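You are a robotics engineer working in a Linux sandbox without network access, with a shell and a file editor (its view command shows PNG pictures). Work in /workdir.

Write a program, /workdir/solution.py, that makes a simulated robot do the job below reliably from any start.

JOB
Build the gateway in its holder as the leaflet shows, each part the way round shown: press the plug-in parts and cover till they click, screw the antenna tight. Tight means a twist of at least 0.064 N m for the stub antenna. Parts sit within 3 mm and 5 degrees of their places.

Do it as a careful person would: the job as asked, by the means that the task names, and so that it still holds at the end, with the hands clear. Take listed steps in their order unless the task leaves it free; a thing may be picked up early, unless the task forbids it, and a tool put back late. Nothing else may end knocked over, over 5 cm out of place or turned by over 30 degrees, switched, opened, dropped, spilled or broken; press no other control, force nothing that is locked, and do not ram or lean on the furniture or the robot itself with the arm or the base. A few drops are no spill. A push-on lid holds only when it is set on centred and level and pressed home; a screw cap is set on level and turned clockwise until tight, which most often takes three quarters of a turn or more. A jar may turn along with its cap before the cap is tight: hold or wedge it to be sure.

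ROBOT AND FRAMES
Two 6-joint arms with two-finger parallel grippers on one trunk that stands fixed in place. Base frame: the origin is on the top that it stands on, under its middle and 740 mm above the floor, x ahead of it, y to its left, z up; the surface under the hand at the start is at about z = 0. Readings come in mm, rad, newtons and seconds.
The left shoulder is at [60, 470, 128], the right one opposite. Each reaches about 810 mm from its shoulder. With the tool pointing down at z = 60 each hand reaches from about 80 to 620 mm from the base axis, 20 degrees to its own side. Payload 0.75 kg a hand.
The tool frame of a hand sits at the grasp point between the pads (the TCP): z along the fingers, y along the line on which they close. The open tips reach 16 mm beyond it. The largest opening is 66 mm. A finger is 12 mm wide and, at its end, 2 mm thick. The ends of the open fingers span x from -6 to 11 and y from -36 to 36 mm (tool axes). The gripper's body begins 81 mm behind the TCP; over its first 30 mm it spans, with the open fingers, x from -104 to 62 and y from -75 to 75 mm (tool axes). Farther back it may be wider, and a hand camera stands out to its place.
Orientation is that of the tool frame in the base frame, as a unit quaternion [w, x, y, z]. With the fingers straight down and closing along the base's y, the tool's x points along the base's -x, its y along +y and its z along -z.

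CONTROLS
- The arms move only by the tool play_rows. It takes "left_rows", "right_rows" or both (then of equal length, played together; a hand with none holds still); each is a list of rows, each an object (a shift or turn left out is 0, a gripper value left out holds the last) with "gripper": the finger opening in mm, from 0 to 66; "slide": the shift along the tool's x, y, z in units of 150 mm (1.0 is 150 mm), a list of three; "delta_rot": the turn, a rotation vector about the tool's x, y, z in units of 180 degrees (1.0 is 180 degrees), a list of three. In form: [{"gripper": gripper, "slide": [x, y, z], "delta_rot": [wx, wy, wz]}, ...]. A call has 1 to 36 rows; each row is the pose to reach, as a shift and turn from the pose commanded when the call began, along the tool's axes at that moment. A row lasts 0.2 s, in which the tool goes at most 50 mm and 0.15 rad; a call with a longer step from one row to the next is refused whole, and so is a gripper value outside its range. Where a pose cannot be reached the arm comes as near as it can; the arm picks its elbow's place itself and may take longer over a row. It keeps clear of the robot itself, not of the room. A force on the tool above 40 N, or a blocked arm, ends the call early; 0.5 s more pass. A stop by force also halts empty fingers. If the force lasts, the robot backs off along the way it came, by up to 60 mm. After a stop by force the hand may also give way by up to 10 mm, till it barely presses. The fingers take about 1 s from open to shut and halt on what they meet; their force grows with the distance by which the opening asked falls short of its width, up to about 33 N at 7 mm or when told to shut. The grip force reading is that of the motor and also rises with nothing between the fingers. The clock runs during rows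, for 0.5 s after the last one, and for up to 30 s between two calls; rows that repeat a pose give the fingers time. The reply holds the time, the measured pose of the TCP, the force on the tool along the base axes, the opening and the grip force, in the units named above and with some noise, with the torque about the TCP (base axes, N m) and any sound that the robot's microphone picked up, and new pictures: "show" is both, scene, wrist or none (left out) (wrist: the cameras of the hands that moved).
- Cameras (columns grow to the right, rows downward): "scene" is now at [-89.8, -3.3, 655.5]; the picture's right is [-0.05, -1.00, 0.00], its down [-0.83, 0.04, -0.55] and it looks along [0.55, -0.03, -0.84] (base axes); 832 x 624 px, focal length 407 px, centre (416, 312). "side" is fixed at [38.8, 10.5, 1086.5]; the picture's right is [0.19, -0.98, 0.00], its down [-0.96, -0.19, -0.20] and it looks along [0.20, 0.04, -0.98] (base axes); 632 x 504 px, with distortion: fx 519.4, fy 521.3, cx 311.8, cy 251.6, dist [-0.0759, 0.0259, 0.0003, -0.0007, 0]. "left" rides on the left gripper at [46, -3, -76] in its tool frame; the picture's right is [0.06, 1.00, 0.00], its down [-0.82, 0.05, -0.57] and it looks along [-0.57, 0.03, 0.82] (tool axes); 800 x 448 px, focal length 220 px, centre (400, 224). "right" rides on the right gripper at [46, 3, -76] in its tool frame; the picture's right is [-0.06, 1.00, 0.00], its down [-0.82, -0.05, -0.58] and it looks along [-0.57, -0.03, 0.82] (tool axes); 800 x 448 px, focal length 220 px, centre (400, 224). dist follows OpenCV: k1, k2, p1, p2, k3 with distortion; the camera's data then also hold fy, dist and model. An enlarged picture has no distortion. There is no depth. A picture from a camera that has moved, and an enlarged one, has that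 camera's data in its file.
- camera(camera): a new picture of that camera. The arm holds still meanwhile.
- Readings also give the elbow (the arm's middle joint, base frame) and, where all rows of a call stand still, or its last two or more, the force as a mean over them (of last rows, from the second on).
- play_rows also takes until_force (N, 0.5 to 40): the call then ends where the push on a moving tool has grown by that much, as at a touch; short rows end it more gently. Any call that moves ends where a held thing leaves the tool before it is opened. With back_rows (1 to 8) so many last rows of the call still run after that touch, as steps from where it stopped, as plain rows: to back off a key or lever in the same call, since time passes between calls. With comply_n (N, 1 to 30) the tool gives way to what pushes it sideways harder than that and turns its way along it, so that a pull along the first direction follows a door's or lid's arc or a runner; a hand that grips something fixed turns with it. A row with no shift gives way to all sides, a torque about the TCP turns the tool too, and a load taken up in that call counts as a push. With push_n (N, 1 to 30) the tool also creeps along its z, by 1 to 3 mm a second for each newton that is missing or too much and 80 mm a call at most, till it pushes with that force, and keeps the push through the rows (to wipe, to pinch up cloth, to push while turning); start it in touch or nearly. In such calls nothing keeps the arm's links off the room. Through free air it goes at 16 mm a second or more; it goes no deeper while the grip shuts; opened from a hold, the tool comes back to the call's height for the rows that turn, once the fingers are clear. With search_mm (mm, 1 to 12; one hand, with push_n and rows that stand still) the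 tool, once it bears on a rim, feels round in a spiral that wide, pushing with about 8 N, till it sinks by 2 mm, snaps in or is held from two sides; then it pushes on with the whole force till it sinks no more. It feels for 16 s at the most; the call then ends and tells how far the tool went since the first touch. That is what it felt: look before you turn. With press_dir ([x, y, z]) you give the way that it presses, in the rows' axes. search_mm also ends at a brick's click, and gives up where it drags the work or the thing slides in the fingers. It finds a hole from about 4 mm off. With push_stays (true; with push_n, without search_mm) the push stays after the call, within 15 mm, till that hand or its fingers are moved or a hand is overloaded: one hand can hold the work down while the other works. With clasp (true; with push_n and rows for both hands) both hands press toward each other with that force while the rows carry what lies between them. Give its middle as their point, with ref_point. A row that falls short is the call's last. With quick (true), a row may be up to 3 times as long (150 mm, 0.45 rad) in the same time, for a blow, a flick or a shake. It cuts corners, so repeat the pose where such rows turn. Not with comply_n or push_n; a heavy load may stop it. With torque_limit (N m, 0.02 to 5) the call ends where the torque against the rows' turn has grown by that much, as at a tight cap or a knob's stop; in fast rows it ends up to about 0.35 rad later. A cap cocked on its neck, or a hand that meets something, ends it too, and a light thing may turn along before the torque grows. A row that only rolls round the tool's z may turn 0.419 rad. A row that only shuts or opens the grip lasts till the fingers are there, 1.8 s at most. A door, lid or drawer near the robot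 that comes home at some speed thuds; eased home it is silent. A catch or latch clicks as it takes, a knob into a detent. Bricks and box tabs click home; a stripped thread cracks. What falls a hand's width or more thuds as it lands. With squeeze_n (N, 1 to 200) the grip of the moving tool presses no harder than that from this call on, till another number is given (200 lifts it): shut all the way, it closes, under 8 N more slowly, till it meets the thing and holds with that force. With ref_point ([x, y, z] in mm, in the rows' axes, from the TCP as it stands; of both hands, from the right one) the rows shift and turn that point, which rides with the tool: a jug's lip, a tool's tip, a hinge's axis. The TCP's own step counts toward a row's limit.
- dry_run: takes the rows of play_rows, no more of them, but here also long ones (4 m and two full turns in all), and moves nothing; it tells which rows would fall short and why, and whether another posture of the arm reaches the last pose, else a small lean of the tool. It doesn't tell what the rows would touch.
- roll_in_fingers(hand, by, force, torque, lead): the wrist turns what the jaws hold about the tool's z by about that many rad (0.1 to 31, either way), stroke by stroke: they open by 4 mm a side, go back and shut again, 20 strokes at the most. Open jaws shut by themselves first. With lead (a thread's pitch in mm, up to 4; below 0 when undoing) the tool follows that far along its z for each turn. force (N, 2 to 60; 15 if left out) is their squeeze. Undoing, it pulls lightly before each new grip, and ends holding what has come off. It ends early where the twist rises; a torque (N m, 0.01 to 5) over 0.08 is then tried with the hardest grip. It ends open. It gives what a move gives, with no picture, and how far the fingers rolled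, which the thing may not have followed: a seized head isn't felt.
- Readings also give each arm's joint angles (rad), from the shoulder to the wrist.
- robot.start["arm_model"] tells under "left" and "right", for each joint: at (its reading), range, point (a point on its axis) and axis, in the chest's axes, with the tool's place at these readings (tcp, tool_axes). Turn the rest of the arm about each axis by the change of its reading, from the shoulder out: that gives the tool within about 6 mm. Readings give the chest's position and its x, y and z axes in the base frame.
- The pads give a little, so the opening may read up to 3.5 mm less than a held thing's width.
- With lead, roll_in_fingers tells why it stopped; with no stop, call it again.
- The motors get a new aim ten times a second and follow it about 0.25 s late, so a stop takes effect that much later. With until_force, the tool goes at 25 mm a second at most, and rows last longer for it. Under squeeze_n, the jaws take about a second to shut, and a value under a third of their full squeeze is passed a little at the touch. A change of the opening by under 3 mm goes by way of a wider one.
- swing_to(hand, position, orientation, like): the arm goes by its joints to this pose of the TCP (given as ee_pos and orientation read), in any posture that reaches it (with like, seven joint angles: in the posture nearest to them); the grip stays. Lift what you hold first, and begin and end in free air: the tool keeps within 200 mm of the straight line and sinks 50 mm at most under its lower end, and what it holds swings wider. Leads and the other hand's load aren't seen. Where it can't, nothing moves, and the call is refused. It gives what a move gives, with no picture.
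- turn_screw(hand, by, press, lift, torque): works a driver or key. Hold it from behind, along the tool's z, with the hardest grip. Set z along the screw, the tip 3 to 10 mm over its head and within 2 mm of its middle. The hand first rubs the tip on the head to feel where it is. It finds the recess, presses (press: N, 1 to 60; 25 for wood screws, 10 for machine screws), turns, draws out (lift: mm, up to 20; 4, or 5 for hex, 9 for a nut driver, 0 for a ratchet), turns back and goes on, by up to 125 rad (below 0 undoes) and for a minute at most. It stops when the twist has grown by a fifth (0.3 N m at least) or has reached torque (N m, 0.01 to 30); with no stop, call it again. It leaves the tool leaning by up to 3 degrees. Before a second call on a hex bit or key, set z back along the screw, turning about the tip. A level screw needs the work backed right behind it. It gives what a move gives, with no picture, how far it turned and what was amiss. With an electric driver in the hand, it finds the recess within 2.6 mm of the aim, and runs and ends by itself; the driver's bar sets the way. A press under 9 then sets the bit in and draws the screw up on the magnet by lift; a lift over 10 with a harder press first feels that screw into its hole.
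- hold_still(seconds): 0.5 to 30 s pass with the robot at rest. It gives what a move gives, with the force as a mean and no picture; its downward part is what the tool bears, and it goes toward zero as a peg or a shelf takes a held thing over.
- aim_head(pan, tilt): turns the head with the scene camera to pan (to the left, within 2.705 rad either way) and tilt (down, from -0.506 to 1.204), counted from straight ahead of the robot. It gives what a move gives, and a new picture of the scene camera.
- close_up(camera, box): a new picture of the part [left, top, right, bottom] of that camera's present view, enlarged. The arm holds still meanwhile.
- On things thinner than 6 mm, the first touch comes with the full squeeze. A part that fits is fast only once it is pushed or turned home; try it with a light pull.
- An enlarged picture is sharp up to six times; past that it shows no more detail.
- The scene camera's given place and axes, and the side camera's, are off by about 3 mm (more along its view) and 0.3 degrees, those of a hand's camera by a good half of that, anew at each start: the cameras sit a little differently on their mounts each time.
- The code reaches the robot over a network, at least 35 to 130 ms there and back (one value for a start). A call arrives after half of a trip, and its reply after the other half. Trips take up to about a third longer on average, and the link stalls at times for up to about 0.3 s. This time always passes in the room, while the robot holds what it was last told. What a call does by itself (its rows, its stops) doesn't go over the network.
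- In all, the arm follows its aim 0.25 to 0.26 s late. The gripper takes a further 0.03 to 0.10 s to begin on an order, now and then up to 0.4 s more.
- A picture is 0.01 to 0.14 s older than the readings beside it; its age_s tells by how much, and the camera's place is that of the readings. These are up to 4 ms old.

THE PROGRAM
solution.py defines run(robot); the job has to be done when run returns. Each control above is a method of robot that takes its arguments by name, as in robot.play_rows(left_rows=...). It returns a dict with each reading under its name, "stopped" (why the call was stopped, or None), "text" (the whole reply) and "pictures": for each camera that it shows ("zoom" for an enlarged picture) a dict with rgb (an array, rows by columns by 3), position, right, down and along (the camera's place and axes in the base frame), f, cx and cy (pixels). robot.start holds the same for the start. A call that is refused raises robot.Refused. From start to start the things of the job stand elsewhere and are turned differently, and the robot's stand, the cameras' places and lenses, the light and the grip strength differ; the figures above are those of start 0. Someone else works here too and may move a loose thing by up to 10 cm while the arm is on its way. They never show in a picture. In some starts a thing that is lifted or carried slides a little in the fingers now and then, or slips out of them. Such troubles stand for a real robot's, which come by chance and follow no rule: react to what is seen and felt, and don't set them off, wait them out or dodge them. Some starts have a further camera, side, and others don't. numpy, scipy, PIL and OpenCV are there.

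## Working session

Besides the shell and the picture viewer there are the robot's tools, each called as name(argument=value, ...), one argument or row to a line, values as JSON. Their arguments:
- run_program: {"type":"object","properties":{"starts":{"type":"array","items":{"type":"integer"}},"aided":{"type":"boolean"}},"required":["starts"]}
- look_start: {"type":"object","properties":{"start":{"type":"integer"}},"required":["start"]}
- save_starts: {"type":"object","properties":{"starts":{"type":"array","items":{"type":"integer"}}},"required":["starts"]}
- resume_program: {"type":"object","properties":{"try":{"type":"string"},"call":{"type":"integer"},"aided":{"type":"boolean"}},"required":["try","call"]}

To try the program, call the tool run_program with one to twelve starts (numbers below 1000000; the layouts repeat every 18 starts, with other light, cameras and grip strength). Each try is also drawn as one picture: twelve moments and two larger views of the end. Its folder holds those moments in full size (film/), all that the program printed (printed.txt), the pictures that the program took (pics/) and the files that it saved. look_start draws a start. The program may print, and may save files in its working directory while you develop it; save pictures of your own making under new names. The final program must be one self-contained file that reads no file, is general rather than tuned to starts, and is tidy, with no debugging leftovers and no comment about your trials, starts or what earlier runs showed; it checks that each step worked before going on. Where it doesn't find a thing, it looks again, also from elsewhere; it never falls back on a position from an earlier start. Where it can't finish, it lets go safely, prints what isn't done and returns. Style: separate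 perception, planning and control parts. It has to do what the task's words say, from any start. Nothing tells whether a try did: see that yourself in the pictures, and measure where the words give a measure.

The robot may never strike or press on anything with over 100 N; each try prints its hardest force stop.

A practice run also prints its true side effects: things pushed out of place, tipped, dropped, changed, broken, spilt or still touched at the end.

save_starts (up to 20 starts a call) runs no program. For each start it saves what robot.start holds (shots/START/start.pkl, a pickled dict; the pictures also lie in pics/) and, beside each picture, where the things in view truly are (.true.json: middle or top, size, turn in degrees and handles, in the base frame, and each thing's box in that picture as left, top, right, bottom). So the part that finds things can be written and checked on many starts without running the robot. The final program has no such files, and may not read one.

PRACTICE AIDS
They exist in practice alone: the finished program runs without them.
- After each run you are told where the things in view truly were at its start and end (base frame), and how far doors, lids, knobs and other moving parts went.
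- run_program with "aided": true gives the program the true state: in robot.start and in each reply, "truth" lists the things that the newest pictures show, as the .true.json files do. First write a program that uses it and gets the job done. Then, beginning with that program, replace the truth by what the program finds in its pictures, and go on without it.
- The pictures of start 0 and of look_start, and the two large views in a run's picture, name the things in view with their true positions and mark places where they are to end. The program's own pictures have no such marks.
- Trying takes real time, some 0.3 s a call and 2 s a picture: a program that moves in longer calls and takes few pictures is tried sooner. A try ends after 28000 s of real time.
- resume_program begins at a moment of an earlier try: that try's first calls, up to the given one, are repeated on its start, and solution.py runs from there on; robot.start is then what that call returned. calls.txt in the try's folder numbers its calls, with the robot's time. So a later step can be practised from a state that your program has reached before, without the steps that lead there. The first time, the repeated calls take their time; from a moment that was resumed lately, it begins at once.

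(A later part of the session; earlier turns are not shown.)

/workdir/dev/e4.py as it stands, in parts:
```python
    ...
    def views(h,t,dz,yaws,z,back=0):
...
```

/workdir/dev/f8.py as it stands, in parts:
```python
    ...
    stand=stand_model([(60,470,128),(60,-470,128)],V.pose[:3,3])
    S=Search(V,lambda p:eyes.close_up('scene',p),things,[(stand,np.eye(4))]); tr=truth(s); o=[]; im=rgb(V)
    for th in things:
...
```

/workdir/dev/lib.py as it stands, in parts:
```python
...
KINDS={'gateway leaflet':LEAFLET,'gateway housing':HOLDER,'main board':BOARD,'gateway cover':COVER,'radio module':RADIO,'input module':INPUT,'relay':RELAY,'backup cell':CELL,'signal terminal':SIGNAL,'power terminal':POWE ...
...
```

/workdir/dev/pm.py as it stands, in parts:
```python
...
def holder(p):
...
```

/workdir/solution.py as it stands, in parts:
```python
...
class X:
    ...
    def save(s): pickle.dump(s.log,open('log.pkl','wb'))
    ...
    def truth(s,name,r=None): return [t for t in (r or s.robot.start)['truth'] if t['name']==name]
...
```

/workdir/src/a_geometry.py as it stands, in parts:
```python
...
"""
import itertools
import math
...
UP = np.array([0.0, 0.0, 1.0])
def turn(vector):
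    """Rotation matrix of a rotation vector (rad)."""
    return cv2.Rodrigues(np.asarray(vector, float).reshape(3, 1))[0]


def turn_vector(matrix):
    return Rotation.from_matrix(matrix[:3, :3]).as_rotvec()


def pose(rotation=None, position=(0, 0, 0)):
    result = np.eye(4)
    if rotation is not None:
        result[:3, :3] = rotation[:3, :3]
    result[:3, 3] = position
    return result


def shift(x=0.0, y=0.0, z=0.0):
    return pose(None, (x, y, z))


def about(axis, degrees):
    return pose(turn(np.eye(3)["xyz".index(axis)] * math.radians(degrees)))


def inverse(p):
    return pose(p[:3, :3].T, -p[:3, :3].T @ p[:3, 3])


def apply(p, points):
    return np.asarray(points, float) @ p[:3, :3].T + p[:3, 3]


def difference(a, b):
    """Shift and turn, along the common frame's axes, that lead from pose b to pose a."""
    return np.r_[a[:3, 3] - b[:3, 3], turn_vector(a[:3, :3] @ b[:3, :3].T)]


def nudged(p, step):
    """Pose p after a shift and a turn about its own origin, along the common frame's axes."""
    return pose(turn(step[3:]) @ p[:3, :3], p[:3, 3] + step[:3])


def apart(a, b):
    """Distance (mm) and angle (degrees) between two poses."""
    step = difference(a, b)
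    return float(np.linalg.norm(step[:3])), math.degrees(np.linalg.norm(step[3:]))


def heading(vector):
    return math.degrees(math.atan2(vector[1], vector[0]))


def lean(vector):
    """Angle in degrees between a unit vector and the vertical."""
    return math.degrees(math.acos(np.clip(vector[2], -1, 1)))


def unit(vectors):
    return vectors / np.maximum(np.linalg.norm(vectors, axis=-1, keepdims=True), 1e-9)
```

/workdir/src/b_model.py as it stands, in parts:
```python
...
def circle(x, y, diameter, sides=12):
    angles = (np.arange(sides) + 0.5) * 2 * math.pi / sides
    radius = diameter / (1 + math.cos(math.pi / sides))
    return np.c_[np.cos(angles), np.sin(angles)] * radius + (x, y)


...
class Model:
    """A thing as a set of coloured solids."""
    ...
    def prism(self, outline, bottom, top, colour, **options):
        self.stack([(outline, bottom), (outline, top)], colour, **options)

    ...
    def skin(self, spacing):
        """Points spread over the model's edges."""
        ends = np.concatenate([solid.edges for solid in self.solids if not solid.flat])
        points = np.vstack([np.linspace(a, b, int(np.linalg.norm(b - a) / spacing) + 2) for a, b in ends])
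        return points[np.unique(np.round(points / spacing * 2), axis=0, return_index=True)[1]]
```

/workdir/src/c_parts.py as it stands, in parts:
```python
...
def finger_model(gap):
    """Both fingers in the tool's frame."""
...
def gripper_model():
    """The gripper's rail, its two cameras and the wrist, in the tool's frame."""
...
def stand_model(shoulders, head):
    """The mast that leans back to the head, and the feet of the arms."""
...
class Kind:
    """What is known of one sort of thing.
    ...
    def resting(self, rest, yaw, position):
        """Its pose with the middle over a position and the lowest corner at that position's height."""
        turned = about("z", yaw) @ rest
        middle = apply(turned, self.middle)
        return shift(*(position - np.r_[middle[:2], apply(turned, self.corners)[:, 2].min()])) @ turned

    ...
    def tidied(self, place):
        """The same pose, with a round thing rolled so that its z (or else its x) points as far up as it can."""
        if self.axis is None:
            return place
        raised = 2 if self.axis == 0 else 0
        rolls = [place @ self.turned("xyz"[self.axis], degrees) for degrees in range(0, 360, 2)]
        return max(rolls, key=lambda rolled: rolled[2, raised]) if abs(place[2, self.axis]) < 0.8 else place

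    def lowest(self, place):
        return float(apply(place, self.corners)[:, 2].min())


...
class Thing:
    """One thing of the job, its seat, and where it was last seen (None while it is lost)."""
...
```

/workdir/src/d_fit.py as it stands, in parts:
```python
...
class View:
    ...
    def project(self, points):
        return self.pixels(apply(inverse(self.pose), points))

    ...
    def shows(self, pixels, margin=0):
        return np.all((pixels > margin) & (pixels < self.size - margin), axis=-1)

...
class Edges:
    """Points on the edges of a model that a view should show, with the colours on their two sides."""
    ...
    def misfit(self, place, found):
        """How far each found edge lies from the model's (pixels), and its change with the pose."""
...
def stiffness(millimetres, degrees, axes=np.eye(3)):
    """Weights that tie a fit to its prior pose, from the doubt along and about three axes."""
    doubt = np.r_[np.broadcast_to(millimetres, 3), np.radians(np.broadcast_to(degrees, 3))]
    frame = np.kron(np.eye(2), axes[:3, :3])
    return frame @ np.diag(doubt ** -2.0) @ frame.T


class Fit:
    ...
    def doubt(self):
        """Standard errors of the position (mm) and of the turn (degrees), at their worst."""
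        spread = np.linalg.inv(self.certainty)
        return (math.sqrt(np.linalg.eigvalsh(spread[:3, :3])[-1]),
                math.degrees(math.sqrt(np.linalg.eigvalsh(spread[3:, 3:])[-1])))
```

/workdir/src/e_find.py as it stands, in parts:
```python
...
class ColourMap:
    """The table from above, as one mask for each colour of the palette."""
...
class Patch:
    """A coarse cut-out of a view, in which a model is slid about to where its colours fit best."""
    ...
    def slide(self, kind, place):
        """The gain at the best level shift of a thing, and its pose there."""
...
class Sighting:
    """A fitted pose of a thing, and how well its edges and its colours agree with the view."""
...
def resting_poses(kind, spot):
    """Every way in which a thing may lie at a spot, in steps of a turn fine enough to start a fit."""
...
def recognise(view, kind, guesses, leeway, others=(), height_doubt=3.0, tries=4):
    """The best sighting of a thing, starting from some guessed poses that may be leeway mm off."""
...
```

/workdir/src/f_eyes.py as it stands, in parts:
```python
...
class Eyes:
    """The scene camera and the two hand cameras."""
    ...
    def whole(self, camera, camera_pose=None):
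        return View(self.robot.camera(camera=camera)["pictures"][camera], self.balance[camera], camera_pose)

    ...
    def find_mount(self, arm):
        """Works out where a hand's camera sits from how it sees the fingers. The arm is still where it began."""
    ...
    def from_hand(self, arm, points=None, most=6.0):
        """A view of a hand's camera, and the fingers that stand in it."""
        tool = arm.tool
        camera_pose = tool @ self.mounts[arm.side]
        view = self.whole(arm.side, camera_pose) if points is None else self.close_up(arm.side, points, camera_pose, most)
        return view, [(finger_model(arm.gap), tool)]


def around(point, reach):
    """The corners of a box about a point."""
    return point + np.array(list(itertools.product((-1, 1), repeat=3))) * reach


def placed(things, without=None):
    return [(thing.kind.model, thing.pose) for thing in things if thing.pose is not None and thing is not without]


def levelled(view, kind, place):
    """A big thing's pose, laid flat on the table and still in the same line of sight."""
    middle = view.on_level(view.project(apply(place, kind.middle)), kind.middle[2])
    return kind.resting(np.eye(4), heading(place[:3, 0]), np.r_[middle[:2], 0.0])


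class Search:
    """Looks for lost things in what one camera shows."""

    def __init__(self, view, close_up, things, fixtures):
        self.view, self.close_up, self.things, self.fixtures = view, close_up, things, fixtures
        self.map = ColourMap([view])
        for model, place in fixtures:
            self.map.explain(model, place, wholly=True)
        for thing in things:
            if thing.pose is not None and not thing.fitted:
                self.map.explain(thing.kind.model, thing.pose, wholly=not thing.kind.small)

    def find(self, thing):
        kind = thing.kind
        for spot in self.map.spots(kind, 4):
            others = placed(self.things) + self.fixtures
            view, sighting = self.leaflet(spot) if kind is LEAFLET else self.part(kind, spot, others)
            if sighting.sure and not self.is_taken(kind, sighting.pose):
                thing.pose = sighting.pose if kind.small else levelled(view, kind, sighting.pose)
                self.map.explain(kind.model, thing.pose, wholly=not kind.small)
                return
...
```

View /workdir/view/a.png

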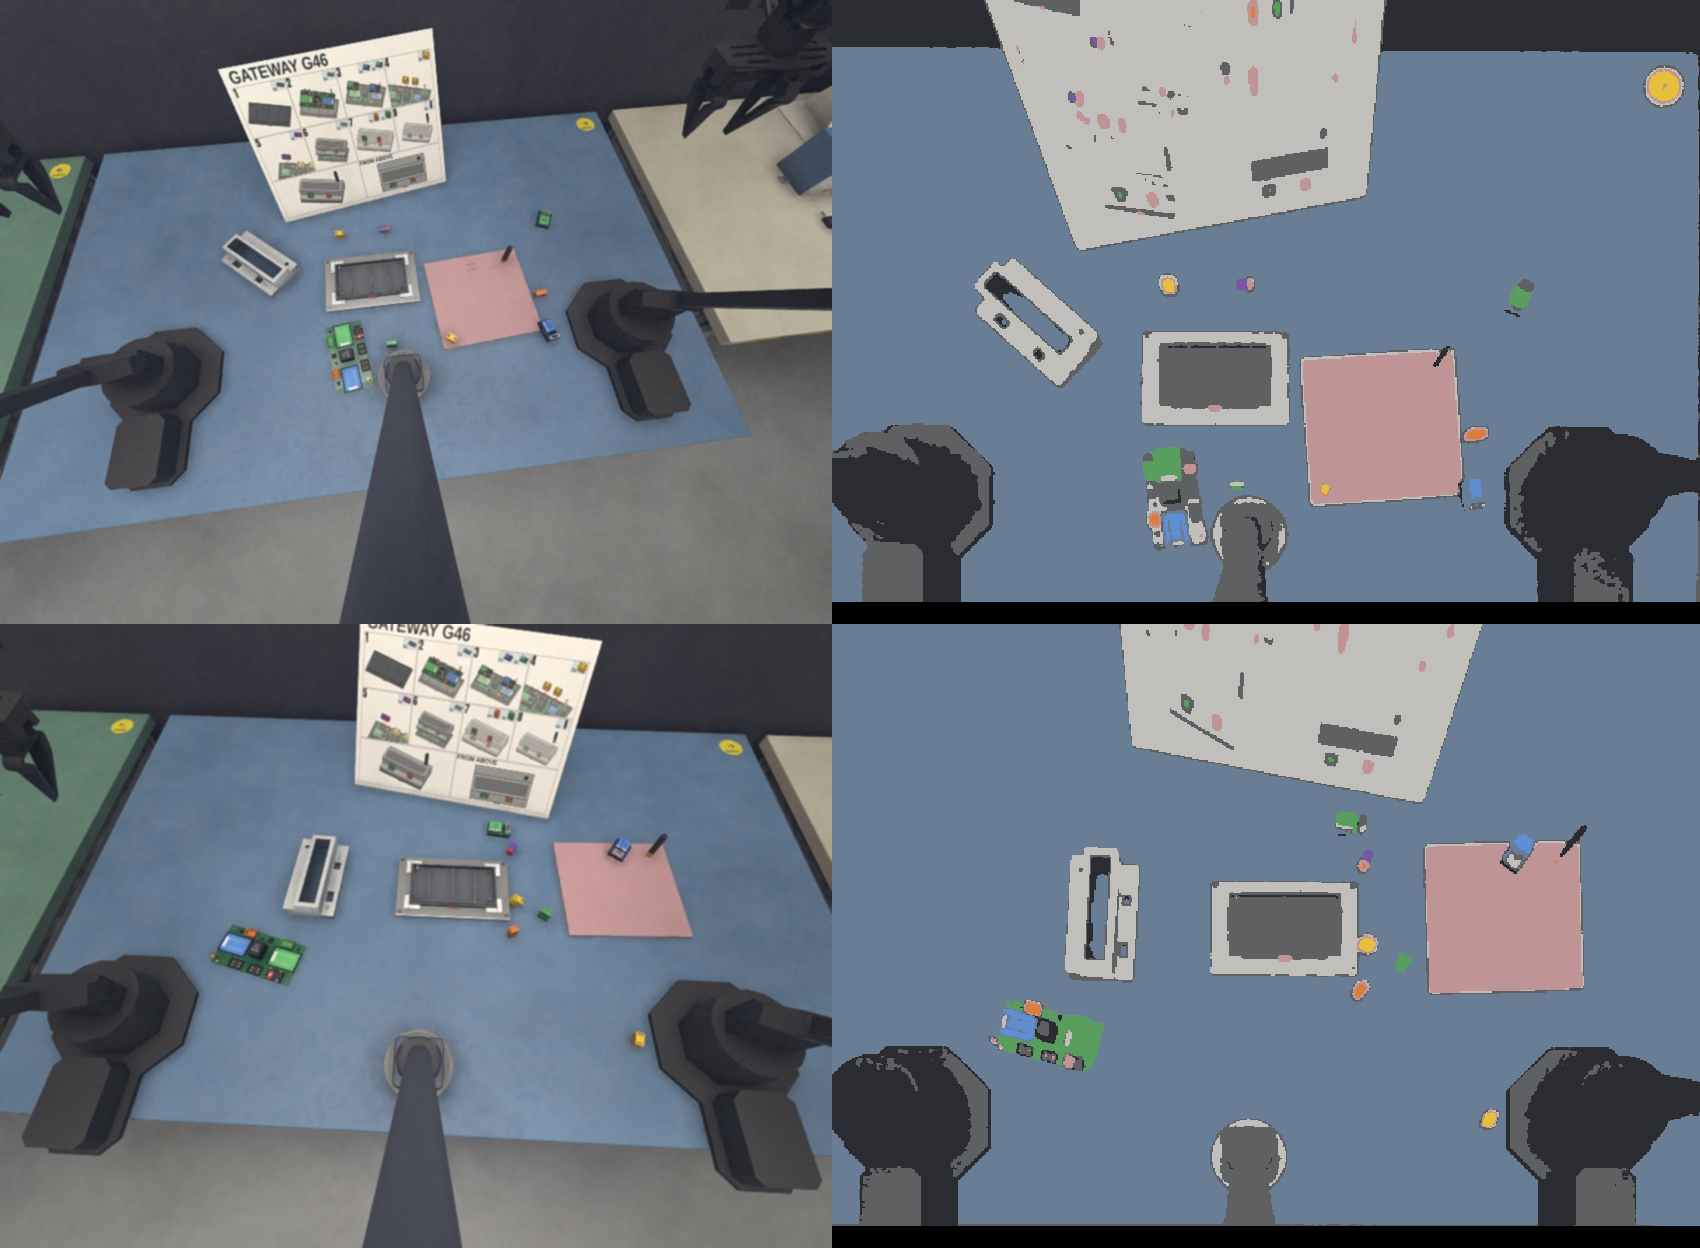

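```bash
cd /workdir && python3 - <<'EOF'
p='src/f_eyes.py'; s=open(p).read()
s=s.replace('''    def __init__(self, view, close_up, things, fixtures):
        self.view, self.close_up, self.things, self.fixtures = view, close_up, things, fixtures
        self.map = ColourMap([view])
''','''    def __init__(self, views, close_up, things, fixtures):
        self.view, self.close_up, self.things, self.fixtures = views[0], close_up, things, fixtures
        self.map = ColourMap(views)
''')
s=s.replace('''        return view, [(finger_model(arm.gap), tool)]

''','''        return view, [(finger_model(arm.gap), tool)]

    def lying(self, arm, thing, things):
        """The pose of a loose thing under a hand, or None if it is not there."""
        kind, middle = thing.kind, apply(thing.pose, thing.kind.middle)
        leeway = 18
        view, fingers = self.from_hand(arm, around(middle, np.r_[[0.4 * kind.span + leeway] * 2, kind.size[2] / 2]))
        others = fingers + placed(things, without=thing)
        guesses = [thing.pose] + (resting_poses(kind, np.r_[middle[:2], kind.lowest(thing.pose)]) if kind.small else [])
        sighting = recognise(view, kind, guesses, leeway, others, height_doubt=8.0)
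        if not sighting.sure:
            return None
        fit = Fit(kind.model, [(view, others)], sighting.pose, stiffness(8, 6), (5, 3), spacing=4.0)
        return kind.tidied(fit.pose)

    def held(self, arm, kind, in_tool):
        """The fit of a part in the fingers, starting from its expected pose in the tool's frame."""
        expected = arm.tool @ in_tool
        view, fingers = self.from_hand(arm, apply(expected, around(kind.middle, kind.size / 2 + 7)))
        weights = stiffness((3, 0.7, 3), (2, 6, 2), arm.tool)
        rough = Sighting(view, kind, expected, fingers, 3.0)
        fits = [Fit(kind.model, [(view, fingers)], start, weights, reaches, prior=expected, spacing=4.0)
                for start, reaches in ((expected, (16, 9, 5, 3)), (rough.pose, (5, 3)))]
        return max(fits, key=lambda fit: fit.score)

    def fixed(self, arm, kind, place, load=(), leeway=0):
        """The fit of a thing whose true pose is known, as a hand's camera shows it."""
        view, fingers = self.from_hand(arm, apply(place, around(kind.middle, kind.size / 2 + 4 + leeway)))
        others = fingers + list(load)
        starts = [place]
        if leeway:
            starts.append(Patch(view, apply(place, kind.middle), kind.span, leeway, others).slide(kind, place)[1])
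        weights = stiffness(leeway + 2, 3 if leeway else 0.7)
        reaches = (20, 12, 7, 4, 3) if leeway else (7, 4, 3)
        return max((Fit(kind.model, [(view, others)], start, weights, reaches, prior=place) for start in starts),
                   key=lambda fit: fit.support)

''')
open(p,'w').write(s)
EOF
sed -i 's/S=Search(V,/S=Search([V],/' dev/f8.py
cat > src/g_plan.py <<'EOF'
# ======================================================================================
# Planning: reach, clearance, grips and routes
# ======================================================================================

FAR = 30.0
LOOK_BACK = {True: 40.0, False: 60.0}
HOVER = 28.0


class Chain:
    """An arm's kinematics. The joints are waist, shoulder and elbow, and the wrist's twist, pitch and roll."""

    LOW, HIGH = np.array([-2.4, -1.0, 0.36, -1.7, 0.25, -2.93]), np.array([2.4, 1.35, 2.75, 1.7, 2.1, 2.93])

    def __init__(self, description, chest):
        points = np.vstack([np.array(description["point"], float)[[1, 3, 5]], description["tcp"]])
        self.base = chest @ shift(*points[0])
        self.upper, self.fore, self.hand = (float(length) for length in np.linalg.norm(np.diff(points, axis=0), axis=1))
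        self.shoulder, self.to_base = self.base[:3, 3], inverse(self.base)

    def tool_at(self, joints):
        waist, shoulder, elbow, twist, pitch, roll = np.degrees(joints)
        return (self.base @ about("z", waist) @ about("y", shoulder) @ shift(z=self.upper) @ about("y", elbow)
                @ shift(z=self.fore) @ about("z", twist) @ about("y", pitch) @ about("z", roll) @ shift(z=self.hand))

    def joints_for(self, tool):
        """The joints for a pose; for one beyond reach, those of the stretched arm."""
        local = self.to_base @ tool
        x, y, z = local[:3, 3] - self.hand * local[:3, 2]
        waist, out = math.atan2(y, x), math.hypot(x, y)
        cosine = (out ** 2 + z ** 2 - self.upper ** 2 - self.fore ** 2) / (2 * self.upper * self.fore)
        elbow = math.acos(max(-1.0, min(cosine, 1.0)))
        shoulder = math.atan2(out, z) - math.atan2(self.fore * math.sin(elbow), self.upper + self.fore * math.cos(elbow))
        rest = (turn((0, 0, waist)) @ turn((0, shoulder + elbow, 0))).T @ local[:3, :3]
        return np.array([waist, shoulder, elbow, math.atan2(rest[1, 2], rest[0, 2]),
                         math.acos(max(-1.0, min(rest[2, 2], 1.0))), math.atan2(rest[2, 1], -rest[2, 0])])

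    def strain(self, joints):
        """A cost that grows near the limits of the joints and is infinite beyond them."""
        spare = np.minimum(joints - self.LOW, self.HIGH - joints)
        return math.inf if spare.min() < 0 else float(np.sum(np.maximum(1 - spare / 0.4, 0) ** 2) * 3)


class Bulk:
    """A model's solids and points on their edges, for measuring clearance."""

    def __init__(self, model, spacing):
        solids = [solid for solid in model.solids if not solid.flat]
        self.normals = np.vstack([solid.normals for solid in solids])
        self.offsets = np.concatenate([solid.offsets for solid in solids])
        self.firsts = np.cumsum([0] + [len(solid.offsets) for solid in solids[:-1]])
        self.points = model.skin(spacing)
        self.low, self.high = self.points.min(0) - FAR, self.points.max(0) + FAR

    def distance(self, points):
        near = points[np.all((points > self.low) & (points < self.high), axis=1)]
        if not len(near):
            return FAR
        return min(FAR, float(np.maximum.reduceat(near @ self.normals.T - self.offsets, self.firsts, axis=1).min()))

    def clearance(self, other, other_in_self):
        return min(self.distance(apply(other_in_self, other.points)),
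                   other.distance(apply(inverse(other_in_self), self.points)))


@functools.lru_cache(maxsize=None)
def bulk_of(kind):
    return Bulk(kind.bulk, 3.0 if kind.small else 20.0 if kind is LEAFLET else 6.0)


@functools.lru_cache(maxsize=None)
def finger_bulk(gap):
    return Bulk(finger_model(gap), 4.0)


GRIPPER_BULK = Bulk(gripper_model(), 14.0)


class Room:
    """All that a hand has to keep clear of."""

    def __init__(self, stand, things, without=None, offset=np.eye(4)):
        self.obstacles = [(stand, inverse(offset))] + [(bulk_of(thing.kind), inverse(offset @ thing.pose))
                                                       for thing in things
                                                       if thing.pose is not None and thing is not without]

    def clearance(self, bulk, place, floor=0.0):
        points = apply(place, bulk.points)
        nearest = float(points[:, 2].min()) - floor
        for obstacle, to_obstacle in self.obstacles:
            nearest = min(nearest, obstacle.clearance(bulk, to_obstacle @ place))
        return min(nearest, FAR)

    def crowding(self, tool, gap, floor=0.0):
        """A cost that grows as a hand comes near things and is infinite where it would touch them."""
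        fingers = self.clearance(finger_bulk(round(gap)), tool, floor)
        body = self.clearance(GRIPPER_BULK, tool, floor + 3)
        if fingers < 0.3 or body < 4:
            return math.inf
        return 4 * max(1 - fingers / 4, 0) ** 2 + 6 * max(1 - body / 22, 0) ** 2


class Grip:
    """One way to hold a part: the tool's pose in the part's frame."""

    def __init__(self, tool, width, cost):
        self.tool, self.width, self.cost = tool, width, cost


@functools.lru_cache(maxsize=None)
def grips_of(kind):
    grips, over = [], about("y", 180)
    for rank, (centre, axis, width) in enumerate(kind.holds):
        if kind is ANTENNA:
            return [Grip(shift(*centre) @ about("z", yaw) @ over @ about("y", tilt) @ shift(z=-FINGERTIP[2]), width,
                         abs(tilt) / 30) for yaw in range(0, 360, 30) for tilt in (0, -30, 30, -45, 45, -90, 90)]
        tilts = range(-180, 180, 10) if kind.small else range(-30, 31, 10)
        for flip, tilt in itertools.product((0, 180), tilts):
            corner = 5 * abs(math.sin(math.radians(tilt))) * (abs(tilt) <= 60)
            tool = (shift(*centre) @ shift(z=corner) @ about("z", flip + (90 if axis == "x" else 0)) @ over
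                    @ about("y", tilt) @ shift(*-FINGERTIP))
            grips.append(Grip(tool, width, 0.5 * rank + min(abs(tilt), 60) ** 2 / 800))
    return grips


class Move:
    """How one arm takes a part from where it lies to its seat, or else to a better place on the table."""

    def __init__(self, arm, grip, target, final, cost):
        self.arm, self.grip, self.target, self.final, self.cost = arm, grip, target, final, cost
        self.opening = grip.width + 6


def look_pose(kind, grasp):
    return grasp @ shift(z=-LOOK_BACK[kind.small])


class Planner:
    """Chooses the arm, the grip and, where no single move will do, a place to set the part down between."""

    def __init__(self, arms, stand, things):
        self.arms, self.stand, self.things = arms, Bulk(stand, 15.0), things

    def room(self, without=None, offset=np.eye(4)):
        return Room(self.stand, self.things, without, offset)

    def reach(self, arm, grip, kind, place):
        """The cost of holding a part at a pose and above it, leaving aside what is in the way."""
        tool = place @ grip.tool
        slant = lean(-tool[:3, 2])
        if slant > 56 or abs(tool[2, 1]) > 0.55:
            return math.inf
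        poses = (tool, look_pose(kind, tool), shift(z=kind.entry + HOVER) @ tool)
        return max(arm.chain.strain(arm.aim(p)) for p in poses) + slant ** 2 / 1500

    def ways(self, kind, places, room, spare, usable=lambda grip: True):
        """All moves that can hold a part at one of these poses, by (arm, grip)."""
        moves = {}
        for arm, grip, place in itertools.product(self.arms, filter(usable, grips_of(kind)), places):
            cost = self.reach(arm, grip, kind, place)
            if cost < math.inf:
                tool, floor = place @ grip.tool, min(kind.lowest(place), 6.0)
                cost += max(room.crowding(p, grip.width + spare, floor) for p in (tool, tool @ shift(z=-20)))
            if cost < math.inf and ((arm, grip) not in moves or cost < moves[arm, grip].cost):
                moves[arm, grip] = Move(arm, grip, place, True, cost)
        return moves

    def plan(self, part, seat, bare, near=None, offset=np.eye(4)):
        """The next move for a part, or None. near is an arm that had best stay as it stands."""
        kind, room = part.kind, self.room(part)
        source_room = self.room(part, offset)
        picks = self.ways(kind, [part.pose], source_room, 6)
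        for move in picks.values():
            move.cost += move.grip.cost
            if near is not None:
                move.cost += 4 if move.arm is not near else min(apart(part.pose @ move.grip.tool, near.tool)[1] / 12, 4)
        seats = [seat @ about("z", yaw) for yaw in range(0, 360, 30 if kind is ANTENNA else kind.period)]
        fits = self.ways(kind, seats, room, 4, lambda grip: kind is not ANTENNA or grip.cost == 0)
        moves = [Move(*key, fits[key].target, True, picks[key].cost + fits[key].cost) for key in picks if key in fits]
        if picks and min((move.cost for move in moves), default=math.inf) > 9:
            moves += self.detours(part, picks, fits, room, bare, needed=not moves)
        if not moves:
            return None
        move = min(moves, key=lambda m: m.cost)
        grasp, floor = part.pose @ move.grip.tool, min(kind.lowest(part.pose), 6.0)
        for spare in (16, 12, 9):
            if source_room.clearance(finger_bulk(round(move.grip.width + spare)), grasp, floor - 5) > 4:
                move.opening = move.grip.width + spare
                break
        return move

    def detours(self, part, picks, fits, room, bare, needed):
        """Moves that set a part down where it can be taken up again in a better grip."""
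        kind = part.kind
        picks = sorted(picks.values(), key=lambda m: m.cost)[:14]
        fits = sorted(fits.values(), key=lambda m: m.cost + m.grip.cost)[:8]
        spots = [np.array([x, y, 0.0]) for x in range(70, 500, 35) for y in range(-420, 421, 35)]
        spots = [spot for spot in spots if all(any(200 < np.linalg.norm((spot - m.arm.chain.shoulder)[:2]) < 570
                                                   for m in moves) for moves in (picks, fits))]
        spots = [spot for spot in spots if bare(spot, 0.5 * kind.span + 14)]
        spots = spots[::len(spots) // 24 + 1]
        for rests, onward in ((kind.rests[:1], True), (kind.rests[1:3], False)):
            options = []
            for spot, rest, yaw in itertools.product(spots, rests, range(0, 360, 30)):
                place = kind.resting(rest, yaw, spot)
                legs = [min(((m.cost + self.reach(m.arm, m.grip, kind, place), m) for m in moves),
                            key=lambda leg: leg[0], default=(math.inf, None)) for moves in (picks, fits)[:1 + onward]]
                options.append((sum(cost for cost, _ in legs), place, [move for _, move in legs]))
            found = []
            for cost, place, legs in sorted(options, key=lambda option: option[0])[:60]:
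                if cost < math.inf:
                    cost += sum(room.crowding(place @ m.grip.tool, m.grip.width + 14) for m in legs)
                    cost += 4 * (1 - room.clearance(bulk_of(kind), place, -FAR) / FAR)
                if cost < math.inf:
                    found.append(Move(legs[0].arm, legs[0].grip, place, False, cost + 6))
            if found or not needed:
                return found
        return []

    def route(self, arm, tool, gap, part=None, in_tool=None):
        """Joint waypoints from where an arm is to a pose, clear of everything, or None."""
        room, start, end = self.room(part), arm.joints, arm.aim(tool)
        bulks = [(finger_bulk(round(gap)), np.eye(4)), (GRIPPER_BULK, np.eye(4))]
        bulks += [] if part is None else [(bulk_of(part.kind), in_tool)]
        best, best_spare = None, -math.inf
        for height, radius in ((0, 700), (110, 700), (130, 470), (180, 470), (130, 370), (220, 330), (330, 300)):
            waypoints = [start, self.drawn_in(arm, start, height, radius), self.drawn_in(arm, end, height, radius), end]
            poses = [arm.chain.tool_at(joints + arm.offsets) for a, b in zip(waypoints, waypoints[1:])
                     for joints in np.linspace(a, b, int(np.abs(b - a) @ (500, 500, 400, 120, 120, 80) / 25) + 2)[1:]]
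            spare = math.inf
            for place in poses:
                wanted = min(22, 2 + 0.35 * min(apart(place, arm.tool)[0], apart(place, tool)[0]))
                spare = min([spare] + [room.clearance(bulk, place @ inner, 6.0) - wanted for bulk, inner in bulks])
                if spare < best_spare:
                    break
            if spare >= 0:
                return waypoints[1:]
            if spare > best_spare:
                best, best_spare = waypoints[1:], spare
        return best if best_spare > -14 else None

    @staticmethod
    def drawn_in(arm, joints, height, radius):
        """Joints that lift the tool to a height and bring it within a radius of the shoulder and within reach."""
        tool = arm.chain.tool_at(joints + arm.offsets)
        outward = (tool[:3, 3] - arm.chain.shoulder) * (1, 1, 0)
        distance = np.linalg.norm(outward)
        if tool[2, 3] >= height and distance <= radius:
            return joints
        for inward in np.arange(max(distance - radius, 0), distance - 150, 12):
            drawn = arm.aim(shift(*(UP * max(height - tool[2, 3], 0) - unit(outward) * inward)) @ tool)
            if arm.chain.strain(drawn) < math.inf and np.abs(drawn - joints).max() < 1.8:
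                return drawn
        return joints


EOF
cat > src/h_arm.py <<'EOF'
# ======================================================================================
# Control
# ======================================================================================


class Setback(Exception):
    """A step did not work out; the job goes on from a safe state."""


class Arm:
    """One arm with soft joints.

    Its readings differ from the truth by small joint offsets, which the hand's camera measures. Each joint also
    trails its command by an amount that depends on the way it last moved.
    """

    BACK_OFF = np.array([5, 5, 6, 5, 5, 7]) / 1000

    def __init__(self, robot, side):
        self.robot, self.side = robot, side
        chest = pose(np.array(robot.start["chest axes"], float).T, robot.start["chest position"])
        self.chain = Chain(robot.start["arm_model"][side], chest)
        self.offsets, self.calibrated = np.zeros(6), False
        self.sense, self.trims = np.ones(6), np.zeros((2, 6))
        self.note(robot.start)
        self.command, self.goal, self.in_step = self.joints, self.joints, False

    def note(self, reply):
        w, x, y, z = reply[self.side + "_orientation"]
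        self.reading = pose(Rotation.from_quat([x, y, z, w]).as_matrix(), reply[self.side + "_ee_pos"])
        self.joints = self.chain.joints_for(self.reading)
        self.gap, self.force = float(reply[self.side + "_finger_gap"]), np.array(reply[self.side + "_wrist_force"])
        self.reply = reply

    @property
    def tool(self):
        """The true pose of the tool."""
        return self.chain.tool_at(self.joints + self.offsets)

    def aim(self, tool):
        """The joint readings at which the tool truly has this pose."""
        return self.chain.joints_for(tool) - self.offsets

    def calibrate(self, tool):
        """Takes this for the tool's present true pose."""
        self.offsets = (self.chain.joints_for(tool) - self.joints + math.pi) % (2 * math.pi) - math.pi
        self.calibrated = True

    def lead(self, joints, sense):
        """How far the command must lie beyond joints that arrive in the given senses."""
        radius = np.linalg.norm((self.chain.tool_at(joints)[:3, 3] - self.chain.shoulder)[:2])
        return np.where(sense > 0, np.array([6, -2, 0, 2.5, 3, 5]) / 1000 + self.trims[1],
                        np.array([-6, -0.068 * radius, -21, -2.5, -3, -5]) / 1000 + self.trims[0])

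    def play(self, commands, gap=None, quick=False, **options):
        """Sends joint commands as rows, with more rows between those that lie too far apart."""
        longest, widest = (130, 0.42) if quick else (45, 0.14)
        rows, last = [], self.command
        for command in commands:
            distance, angle = apart(self.chain.tool_at(last), self.chain.tool_at(command))
            rows += list(np.linspace(last, command, int(max(distance / longest, math.radians(angle) / widest)) + 2)[1:])
            last = command
        for first in range(0, len(rows), 36):
            origin = inverse(self.chain.tool_at(self.command))
            steps = [origin @ self.chain.tool_at(command) for command in rows[first:first + 36]]
            steps = [{"slide": (step[:3, 3] / 150).tolist(), "delta_rot": (turn_vector(step) / math.pi).tolist(),
                      **({} if gap is None else {"gripper": float(np.clip(gap, 0, 66))})} for step in steps]
            self.note(self.robot.play_rows(**{self.side + "_rows": steps}, **({"quick": True} if quick else {}), **options))
            self.command = rows[first:first + 36][-1]
            if self.reply["stopped"]:
                self.lose_step()
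                raise Setback(f"the {self.side} arm was stopped: {self.reply['stopped']}")

    def lose_step(self):
        """After the robot has moved by itself, its command is only roughly known."""
        self.goal, self.in_step = self.joints, False
        self.command = self.joints + self.slack()

    def slack(self):
        """The lead at which no joint is pushed either way."""
        return (self.lead(self.joints, np.ones(6)) + self.lead(self.joints, -np.ones(6))) / 2

    def get_in_step(self):
        """Gives an absolute command, so that the rows' origin is known exactly. The hand must be in free air."""
        if not self.in_step:
            command = self.joints + self.slack()
            place = self.chain.tool_at(command)
            x, y, z, w = Rotation.from_matrix(place[:3, :3]).as_quat()
            self.note(self.robot.swing_to(hand=self.side, position=place[:3, 3].tolist(), orientation=[w, x, y, z],
                                          like=self.reply[self.side + "_joint angles"]))
            self.command, self.goal, self.in_step = command, self.joints, True

    def commands_along(self, path):
        """Commands that take the joints along a path in which each keeps to one sense."""
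        change = path[-1] - self.goal
        self.sense, self.goal = np.where(np.abs(change) > 0.0015, np.sign(change), self.sense), path[-1]
        return [joints + self.lead(joints, self.sense) for joints in path]

    def travel(self, waypoints, gap=None, stride=55.0):
        """Goes quickly by way of joint waypoints, starting and ending gently."""
        self.get_in_step()
        corners = np.array([self.goal] + list(waypoints))
        lengths = np.abs(np.diff(corners, axis=0)) * (500, 450, 350, 200, 220, 160)
        marks = np.r_[0, np.cumsum(np.linalg.norm(lengths, axis=1) + 1e-6)]
        shares = np.linspace(0, 1, int(marks[-1] / stride) + 4)[1:]
        shares = (shares + shares ** 2 * (3 - 2 * shares)) / 2
        path = np.array([np.interp(shares * marks[-1], marks, column) for column in corners.T]).T
        commands = [command for joints in path for command in self.commands_along([joints])]
        self.play(commands + commands[-1:], gap, quick=True)

    def line(self, tool, stride):
        """Joints along the straight line from the last goal to a pose."""
        start = self.chain.tool_at(self.goal + self.offsets)
        step = difference(tool, start)
        count = int(max(np.linalg.norm(step[:3]) / stride, np.linalg.norm(step[3:]) / 0.1)) + 1
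        path = [self.aim(nudged(start, step * share)) for share in np.linspace(0, 1, count + 1)[1:]]
        if np.abs(np.diff([self.goal] + path, axis=0)).max() > 0.6 or path[-1][2] + self.offsets[2] < 0.05:
            raise Setback(f"the {self.side} arm cannot reach that far")
        return path

    def glide(self, tool, gap=None, stride=12.0):
        commands = self.commands_along(self.line(tool, stride))
        self.play(commands + commands[-1:], gap)

    def settle(self, tool, onward, tolerance, gap=None):
        """Comes to rest exactly at a pose, with every joint arriving in the sense in which it is to go on."""
        goal = self.aim(tool)
        sense = np.where(self.aim(shift(*onward) @ tool) >= goal, 1.0, -1.0)
        approach = self.commands_along(self.line(tool, 12.0))[:-1]
        for _ in range(5):
            back = goal - sense * self.BACK_OFF + self.lead(goal, -sense)
            final = goal + self.lead(goal, sense)
            self.sense, self.goal = sense, goal
            self.play(approach + [back, back, (back + 3 * final) / 4, final, final], gap)
            approach, side = [], ((sense > 0).astype(int), np.arange(6))
            self.trims[side] = np.clip(self.trims[side] + 0.85 * (goal - self.joints), -0.015, 0.015)
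            if self.miss(tool) < tolerance:
                break
        self.trims[side] = final - goal - self.lead(goal, sense) + self.trims[side]

    def miss(self, tool):
        """How far the fingertips are from where this pose has them; along the tool it counts less."""
        step = difference(self.tool @ shift(*FINGERTIP), tool @ shift(*FINGERTIP))
        return float(np.linalg.norm(step * (1, 1, 0.5, 25, 25, 25)))

    def set_gap(self, gap):
        self.play([self.command], gap)

    def relax(self):
        """Stops pushing on whatever the hand touches."""
        self.goal = self.joints
        self.play([self.joints + self.slack()] * 2)


EOF
sed -i 's/^import itertools/import functools\nimport itertools/' src/a_geometry.py
cat > src/i_job.py <<'EOF'
# ======================================================================================
# The job
# ======================================================================================

ATTEMPTS = 8
DOWN = np.array([0.0, 0.0, -10.0])


class Job:
    def __init__(self, robot):
        self.robot, self.eyes = robot, Eyes(robot)
        self.arms = [Arm(robot, side) for side in ("left", "right")]
        self.leaflet, self.holder = Thing(LEAFLET), Thing(HOLDER)
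        self.parts = [Thing(kind, seat) for kind, seat in STEPS]
        self.things = [self.leaflet, self.holder] + self.parts
        self.stand = stand_model([arm.chain.shoulder for arm in self.arms], self.eyes.lenses["scene"].pose[:3, 3])
        self.planner = Planner(self.arms, self.stand, self.things)
        self.working, self.map = set(self.arms), None

    def do(self):
        for arm in self.arms:
            self.eyes.find_mount(arm)
        self.survey()
        for part in self.parts:
            for _ in range(ATTEMPTS):
                self.advance(part)
                if part.fitted:
                    break

    def park(self, arm):
        if arm in self.working:
            side = math.copysign(1, arm.chain.shoulder[1])
            self.go(arm, shift(*(arm.chain.shoulder + (200, 40 * side, 170))) @ about("y", 180), 66)
            self.working.discard(arm)

    def go(self, arm, tool, gap, part=None, in_tool=None):
        waypoints = self.planner.route(arm, tool, max(gap, arm.gap), part, in_tool)
        if waypoints is None:
            raise Setback("no clear way for the hand")
        self.working.add(arm)
        arm.travel(waypoints, gap if part is None else None, 55.0 if part is None else 40.0)

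    def survey(self):
        for arm in self.arms:
            self.park(arm)
        view = self.eyes.whole("scene")
        search = Search([view], functools.partial(self.eyes.close_up, "scene"), self.things, [(self.stand, np.eye(4))])
        order = [LEAFLET, HOLDER, BOARD, COVER, ANTENNA, INPUT, RADIO, RELAY, CELL, SIGNAL, POWER]
        for thing in sorted(self.things, key=lambda t: order.index(t.kind)):
            if thing.pose is None:
                search.find(thing)
        self.map = search.map

    def assembly(self, for_kind=None):
        """What has been built so far as one kind of thing, with most trust in what the next part goes onto."""
        model = Model()
        model.add(HOLDER.model, np.eye(4), 1.0 if for_kind in (None, BOARD, COVER) else 0.1)
        for part in self.parts:
            if part.fitted:
                model.add(part.kind.model, part.seat, 0.5 if part.kind.small else 1.0)
        return Kind("gateway", model, {})

    def take_bearings(self, arm, for_kind=None, load=(), leeway=0):
        """Measures where the tool truly is from how its camera sees the holder."""
        fit = self.eyes.fixed(arm, self.assembly(for_kind), self.holder.pose, load, leeway)
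        if fit.score < 0.35:
            raise Setback("the hand's camera does not make out the holder")
        arm.calibrate(self.holder.pose @ inverse(fit.pose) @ arm.tool)

    def employ(self, arm):
        for other in self.arms:
            if other is not arm:
                self.park(other)
        if not arm.calibrated:
            toward = (self.holder.pose[:3, 3] - arm.chain.shoulder) * (1, 1, 0)
            spot = arm.chain.shoulder * (1, 1, 0) + unit(toward) * min(np.linalg.norm(toward) - 10, 520) + UP * 125
            self.go(arm, shift(*spot) @ about("z", heading(toward)) @ about("y", 180), 66)
            self.take_bearings(arm, leeway=30)

    def advance(self, part):
        move = self.inspect(part)
        in_tool = self.pick(part, move)
        if move.final:
            self.fit(part, move, in_tool)
        else:
            self.set_down(part, move, in_tool)

    def inspect(self, part):
        """Brings a hand over a part, and settles on a move from what that hand's camera shows."""
        seat = self.holder.pose @ part.seat
        move = self.planner.plan(part, seat, self.map.is_bare)
        surveyed = apply(part.pose, part.kind.middle)
        for _ in range(4):
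            if move is None:
                raise Setback(f"no way to grip the {part.kind.name}")
            arm = move.arm
            self.employ(arm)
            self.go(arm, look_pose(part.kind, part.pose @ move.grip.tool), min(move.grip.width + 30, 66))
            part.pose = self.eyes.lying(arm, part, self.things)
            if part.pose is None:
                raise Setback(f"the {part.kind.name} is not where it was")
            drift = apply(part.pose, part.kind.middle) - surveyed
            move = self.planner.plan(part, seat, self.map.is_bare, arm, shift(*drift * (np.linalg.norm(drift) < 15)))
            if move is not None and move.arm is arm:
                distance, angle = apart(look_pose(part.kind, part.pose @ move.grip.tool), arm.tool)
                if distance < 30 and angle < 16:
                    return move
        raise Setback(f"the {part.kind.name} does not keep still")

    def pick(self, part, move):
        """Grips and lifts a part. Gives its pose in the tool's frame."""
        arm, kind = move.arm, part.kind
        grasp = part.pose @ move.grip.tool
        standoff = FINGERTIP[2] - apply(inverse(move.grip.tool), kind.corners)[:, 2].min() + 4
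        arm.settle(grasp @ shift(z=-min(standoff, 24)), grasp[:3, 2] * 10, 1.0, move.opening)
        arm.glide(grasp, stride=6)
        if arm.miss(grasp) > 1.3:
            arm.settle(grasp, grasp[:3, 2] * 10, 1.0)
        in_tool = inverse(move.grip.tool)
        in_tool[[0, 2], 3] = (inverse(arm.tool) @ pose(arm.tool @ in_tool, part.pose[:3, 3]))[[0, 2], 3]
        arm.set_gap(0)
        self.check_grip(arm, move.grip)
        arm.glide(shift(z=kind.entry + HOVER) @ grasp, stride=8)
        self.check_grip(arm, move.grip)
        return in_tool

    @staticmethod
    def check_grip(arm, grip):
        if not -5 < arm.gap - grip.width < 2.5:
            raise Setback("the fingers do not hold the part as planned")

    def measure_hold(self, arm, kind, in_tool):
        fit = self.eyes.held(arm, kind, in_tool)
        if fit.score < 0.35:
            raise Setback(f"the {kind.name} is not seen in the fingers")
        return inverse(arm.tool) @ fit.pose

    def fit(self, part, move, in_tool):
        arm, kind, seat = move.arm, part.kind, move.target
        self.go(arm, shift(z=kind.entry + HOVER) @ seat @ inverse(in_tool), arm.gap, part, in_tool)
        in_tool = self.measure_hold(arm, kind, in_tool)
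        self.take_bearings(arm, kind, [(kind.model, arm.tool @ in_tool)], leeway=12)
        arm.settle(shift(z=kind.entry + 4) @ seat @ inverse(in_tool), DOWN, 0.8)
        in_tool = self.measure_hold(arm, kind, in_tool)
        self.take_bearings(arm, kind, [(kind.model, arm.tool @ in_tool)])
        hover = shift(z=kind.entry + 3) @ seat @ inverse(in_tool)
        arm.settle(hover, DOWN, 0.4)
        arm.glide(shift(z=-2) @ seat @ inverse(in_tool), stride=3)
        self.press(arm, kind, seat, in_tool)
        arm.relax()
        arm.set_gap(move.grip.width + 5)
        arm.glide(arm.tool @ shift(z=-LOOK_BACK[True]), stride=8)
        part.pose, part.fitted = seat, True

    def press(self, arm, kind, seat, in_tool):
        pass

    def set_down(self, part, move, in_tool):
        pass


def run(robot):
    Job(robot).do()
EOF
cat > dev/probe.py <<'EOF'


# ---- development probe (not part of the final program) ----
import time as _time
from PIL import Image as _Image
np.set_printoptions(precision=1, suppress=True, linewidth=200)
_S = dict(n=0, job=None, t0=_time.time())
def _v(a, p=1): return '[' + ' '.join('%.*f' % (p, x) for x in a) + ']'
def _d(step): return _v(step[:3]) + _v(np.degrees(step[3:]))
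def _now():
    j = _S['job']; return '%5.1f' % max(a.reply['time_s'] for a in j.arms) if j else ''
def _say(*a): print(_now(), *a, flush=True)
def _over(view, m, T, others, name):
    e = Edges(view, m, T, others, 4); im = np.clip(view.smooth, 0, 255).astype(np.uint8)
    if len(e.points):
        u = view.project(apply(T, e.points)); f, s = e.search(T, 3); r, _ = e.misfit(T, f)
        for a, ss, rr in zip(u, s, r):
            cv2.circle(im, tuple(int(x) for x in np.round((a - .5) * 16)), 12, (0, 255, 255) if ss > .15 and abs(rr) < 1.5 else (255, 0, 255), -1, cv2.LINE_AA, 4)
    _S['n'] += 1; _Image.fromarray(im).save('o%03d_%s.jpg' % (_S['n'], name.replace(' ', '')), quality=88); return 'o%03d' % _S['n']
def _wrap(cls, name):
    def deco(f):
        old = getattr(cls, name); setattr(cls, name, lambda *a, **k: f(old, *a, **k))
    return deco
@_wrap(Job, '__init__')
def _(old, s, robot): old(s, robot); _S['job'] = s
@_wrap(Eyes, 'from_hand')
def _(old, s, *a, **k): r = old(s, *a, **k); _S['view'] = r; return r
@_wrap(Eyes, 'lying')
def _(old, s, arm, thing, things):
    p0 = thing.pose; r = old(s, arm, thing, things); v, f = _S['view']
    _say(' lying', _over(v, thing.kind.model, p0 if r is None else r, f, 'lying' + thing.kind.name), 'LOST' if r is None else _v(apply(r, thing.kind.middle) - apply(p0, thing.kind.middle)) + ' turn %.0f lean %.1f low %.1f' % (apart(r, p0)[1], lean(r[:3, 2]), thing.kind.lowest(r))); return r
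@_wrap(Eyes, 'held')
def _(old, s, arm, kind, in_tool):
    r = old(s, arm, kind, in_tool); v, f = _S['view']
    _say(' held', _over(v, kind.model, r.pose, f, 'held' + kind.name), '%.2f' % r.score, _d(difference(inverse(arm.tool) @ r.pose, in_tool)), 'doubt', _v(r.doubt(), 2), 'gap', arm.gap); return r
@_wrap(Eyes, 'fixed')
def _(old, s, arm, kind, place, load=(), leeway=0):
    r = old(s, arm, kind, place, load, leeway); v, f = _S['view']
    tip = apply(arm.tool, FINGERTIP); step = difference(r.pose, place); step[:3] = apply(r.pose @ inverse(place), tip) - tip
    _say(' fixed', _over(v, kind.model, r.pose, f + list(load), 'fixed'), '%.2f n%.0f' % (r.score, r.support), _d(step), 'doubt', _v(r.doubt(), 2)); return r
@_wrap(Arm, 'settle')
def _(old, s, tool, *a, **k):
    n = _S.get('plays', 0); old(s, tool, *a, **k); _say(' settle x%d' % (_S['plays'] - n), _d(difference(s.tool, tool)))
@_wrap(Arm, 'play')
def _(old, s, *a, **k):
    _S['plays'] = _S.get('plays', 0) + 1
    try: old(s, *a, **k)
    finally:
        for l in s.reply['text'].split('\n'):
            if not re.match(r'(time_s|left_|right_|chest|head|(left|right) joints allow|truth)', l) and l.strip(): _say('  text:', l[:260])
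@_wrap(Planner, 'plan')
def _(old, s, part, *a, **k):
    t = _time.process_time(); m = old(s, part, *a, **k)
    _say('plan', part.kind.name, _v(part.pose[:3, 3], 0), None if m is None else '%s w%.0f open%.0f tilt%.0f %s cost %.1f' % (m.arm.side, m.grip.width, m.opening, lean(-m.grip.tool[:3, 2]), 'seat' if m.final else 'STAGE' + _v(m.target[:3, 3], 0), m.cost), '%.1fs' % (_time.process_time() - t)); return m
EOF
cat > dev/x1.py <<'EOF'
import pickle
_L=[]
def _press(s, arm, kind, seat, in_tool):
    def show(tag):
        st=difference(arm.tool@in_tool,seat); _say(tag,_d(st),'F',_v(arm.force),_v(arm.reply[arm.side+'_torque'],2),'dq',_v((arm.command-arm.joints)*1000,0),'gap',arm.gap)
        _L.append(dict(kind=kind.name,side=arm.side,q=arm.joints,c=arm.command,F=arm.force,T=arm.reply[arm.side+'_torque']))
    show('down')
    for depth in (5,8,12,16,20,25,30)[:2 if kind is BOARD else 9]:
        arm.glide(shift(z=-depth)@seat@inverse(in_tool),stride=3); show('press %d'%depth)
        if 'click' in arm.reply['text'] or arm.force[2]>30: break
    s.measure_hold(arm,kind,in_tool)
    pickle.dump(_L,open('press.pkl','wb'))
Job.press=_press
def run(robot):
    j=Job(robot); j.parts=j.parts[:4]; j.do()
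EOF
cat > dev/mk.sh <<'EOF'
#!/bin/sh
cd /workdir; cat src/*.py > solution.py; for f in "$@"; do cat dev/$f.py >> solution.py; done; python3 -m py_compile solution.py && echo built
EOF
chmod +x dev/mk.sh; dev/mk.sh probe x1
cat > dev/p1.py <<'EOF'
from lib import *
import sys
class Rb: pass
def setup(s):
    rb=Rb(); rb.start=pickle.load(open(f'/workdir/shots/{s}/start.pkl','rb')); j=Job(rb); tr=truth(s); used=[]
    for th in j.things:
        t=[t for t in tr if KINDS.get(t['name']) is th.kind and t not in used][0]; used.append(t); k=th.kind
        c=np.array(t['centre'],float); c[2]=t['foot_top_z'][0] if k is not HOLDER else 0
        th.pose=k.resting(about('x',90) if t['tilt']>60 else np.eye(4),t['yaw'],c) if k is not LEAFLET else shift(*c[:2],0)@about('z',t['yaw'])
    mat=[t for t in tr if t['name']=='kitting mat'][0]
    def bare(spot,r):
        l=apply(inverse(shift(*mat['centre'])@about('z',mat['yaw'])),spot)
        return np.abs(l[:2]).max()>110+r and j.planner.room().clearance(Bulk(_disc(r),8),shift(*spot),-30)>0
    return j,bare
def _disc(r):
    m=Model(); m.prism(circle(0,0,2*r),0,10,None); return m
if __name__=='__main__':
  for s in [int(a) for a in sys.argv[1:]] or range(18):
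    j,bare=setup(s); o=[]; t0=time.time()
    if s==0:
        for a in j.arms: print(apart(a.tool,a.reading),a.joints,a.chain.upper,a.chain.fore,a.chain.hand)
    for p in j.parts:
        for i in range(3):
            m=j.planner.plan(p,j.holder.pose@p.seat,bare)
            if m is None: o.append(p.kind.name[:5]+' NONE'); break
            o.append('%s %s%.0f/%.0f%s c%.0f'%(p.kind.name[:4] if p.kind.small else p.kind.name[-5:],m.arm.side[0],m.grip.width,lean(-m.grip.tool[:3,2]),'' if m.final else ' STAGE',m.cost)); p.pose=m.target
            if m.final: break
        p.pose=j.holder.pose@p.seat; p.fitted=True
    print(s,'%.0fs'%(time.time()-t0),' | '.join(o),flush=True)
EOF
cd dev; timeout 550 python3 p1.py 0 1 4 7
```

```text
built
(1.584483128770956e-05, 2.4787046641865104e-08) [-0.6   0.33  1.25 -0.    1.58 -0.6 ] 305.9191559873294 299.9179387765927 199.74508754910593
(1.79464687134097e-05, 2.6884462491390494e-08) [1.07 0.56 0.78 0.   1.83 1.06] 305.87798220859247 300.0402806291182 199.74939299031675
0 4s board l28/0 c0 | inpu r22/10 c0 | radi r22/10 c0 | rela r20/0 c0 | rela l20/10 c0 | back l14/0 c2 | cover l45/0 c0 | sign l20/20 c1 | powe r15/10 c0 | stub r12/0 c0
1 3s board l28/0 c0 | inpu r22/0 c0 | radi r22/20 c8 | rela l20/0 c0 | rela r20/10 c0 | back r14/30 c5 | cover l45/0 c0 | sign r20/30 c4 | powe r15/10 c0 | stub r12/0 c1
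4 8s board l28/0 c0 | inpu r22/10 c4 | radi r22/10 c1 | rela r20/10 c0 | rela l20/0 c0 | back l14/0 c2 | cover l45/0 c0 | sign l20/10 c0 | powe r15/80 STAGE c11 | powe l15/90 STAGE c10 | powe l15/90 STAGE c10 | stub r12/0 c0
7 7s board l28/0 c0 | inpu r22/0 c0 | radi l22/10 c0 | rela l20/90 STAGE c10 | rela l20/90 STAGE c10 | rela l20/50 STAGE c18 | rela r20/10 c0 | back r14/20 c5 | cover l45/0 c0 | sign r20/50 c13 | powe r15/10 c0 | stub r12/0 c1
```

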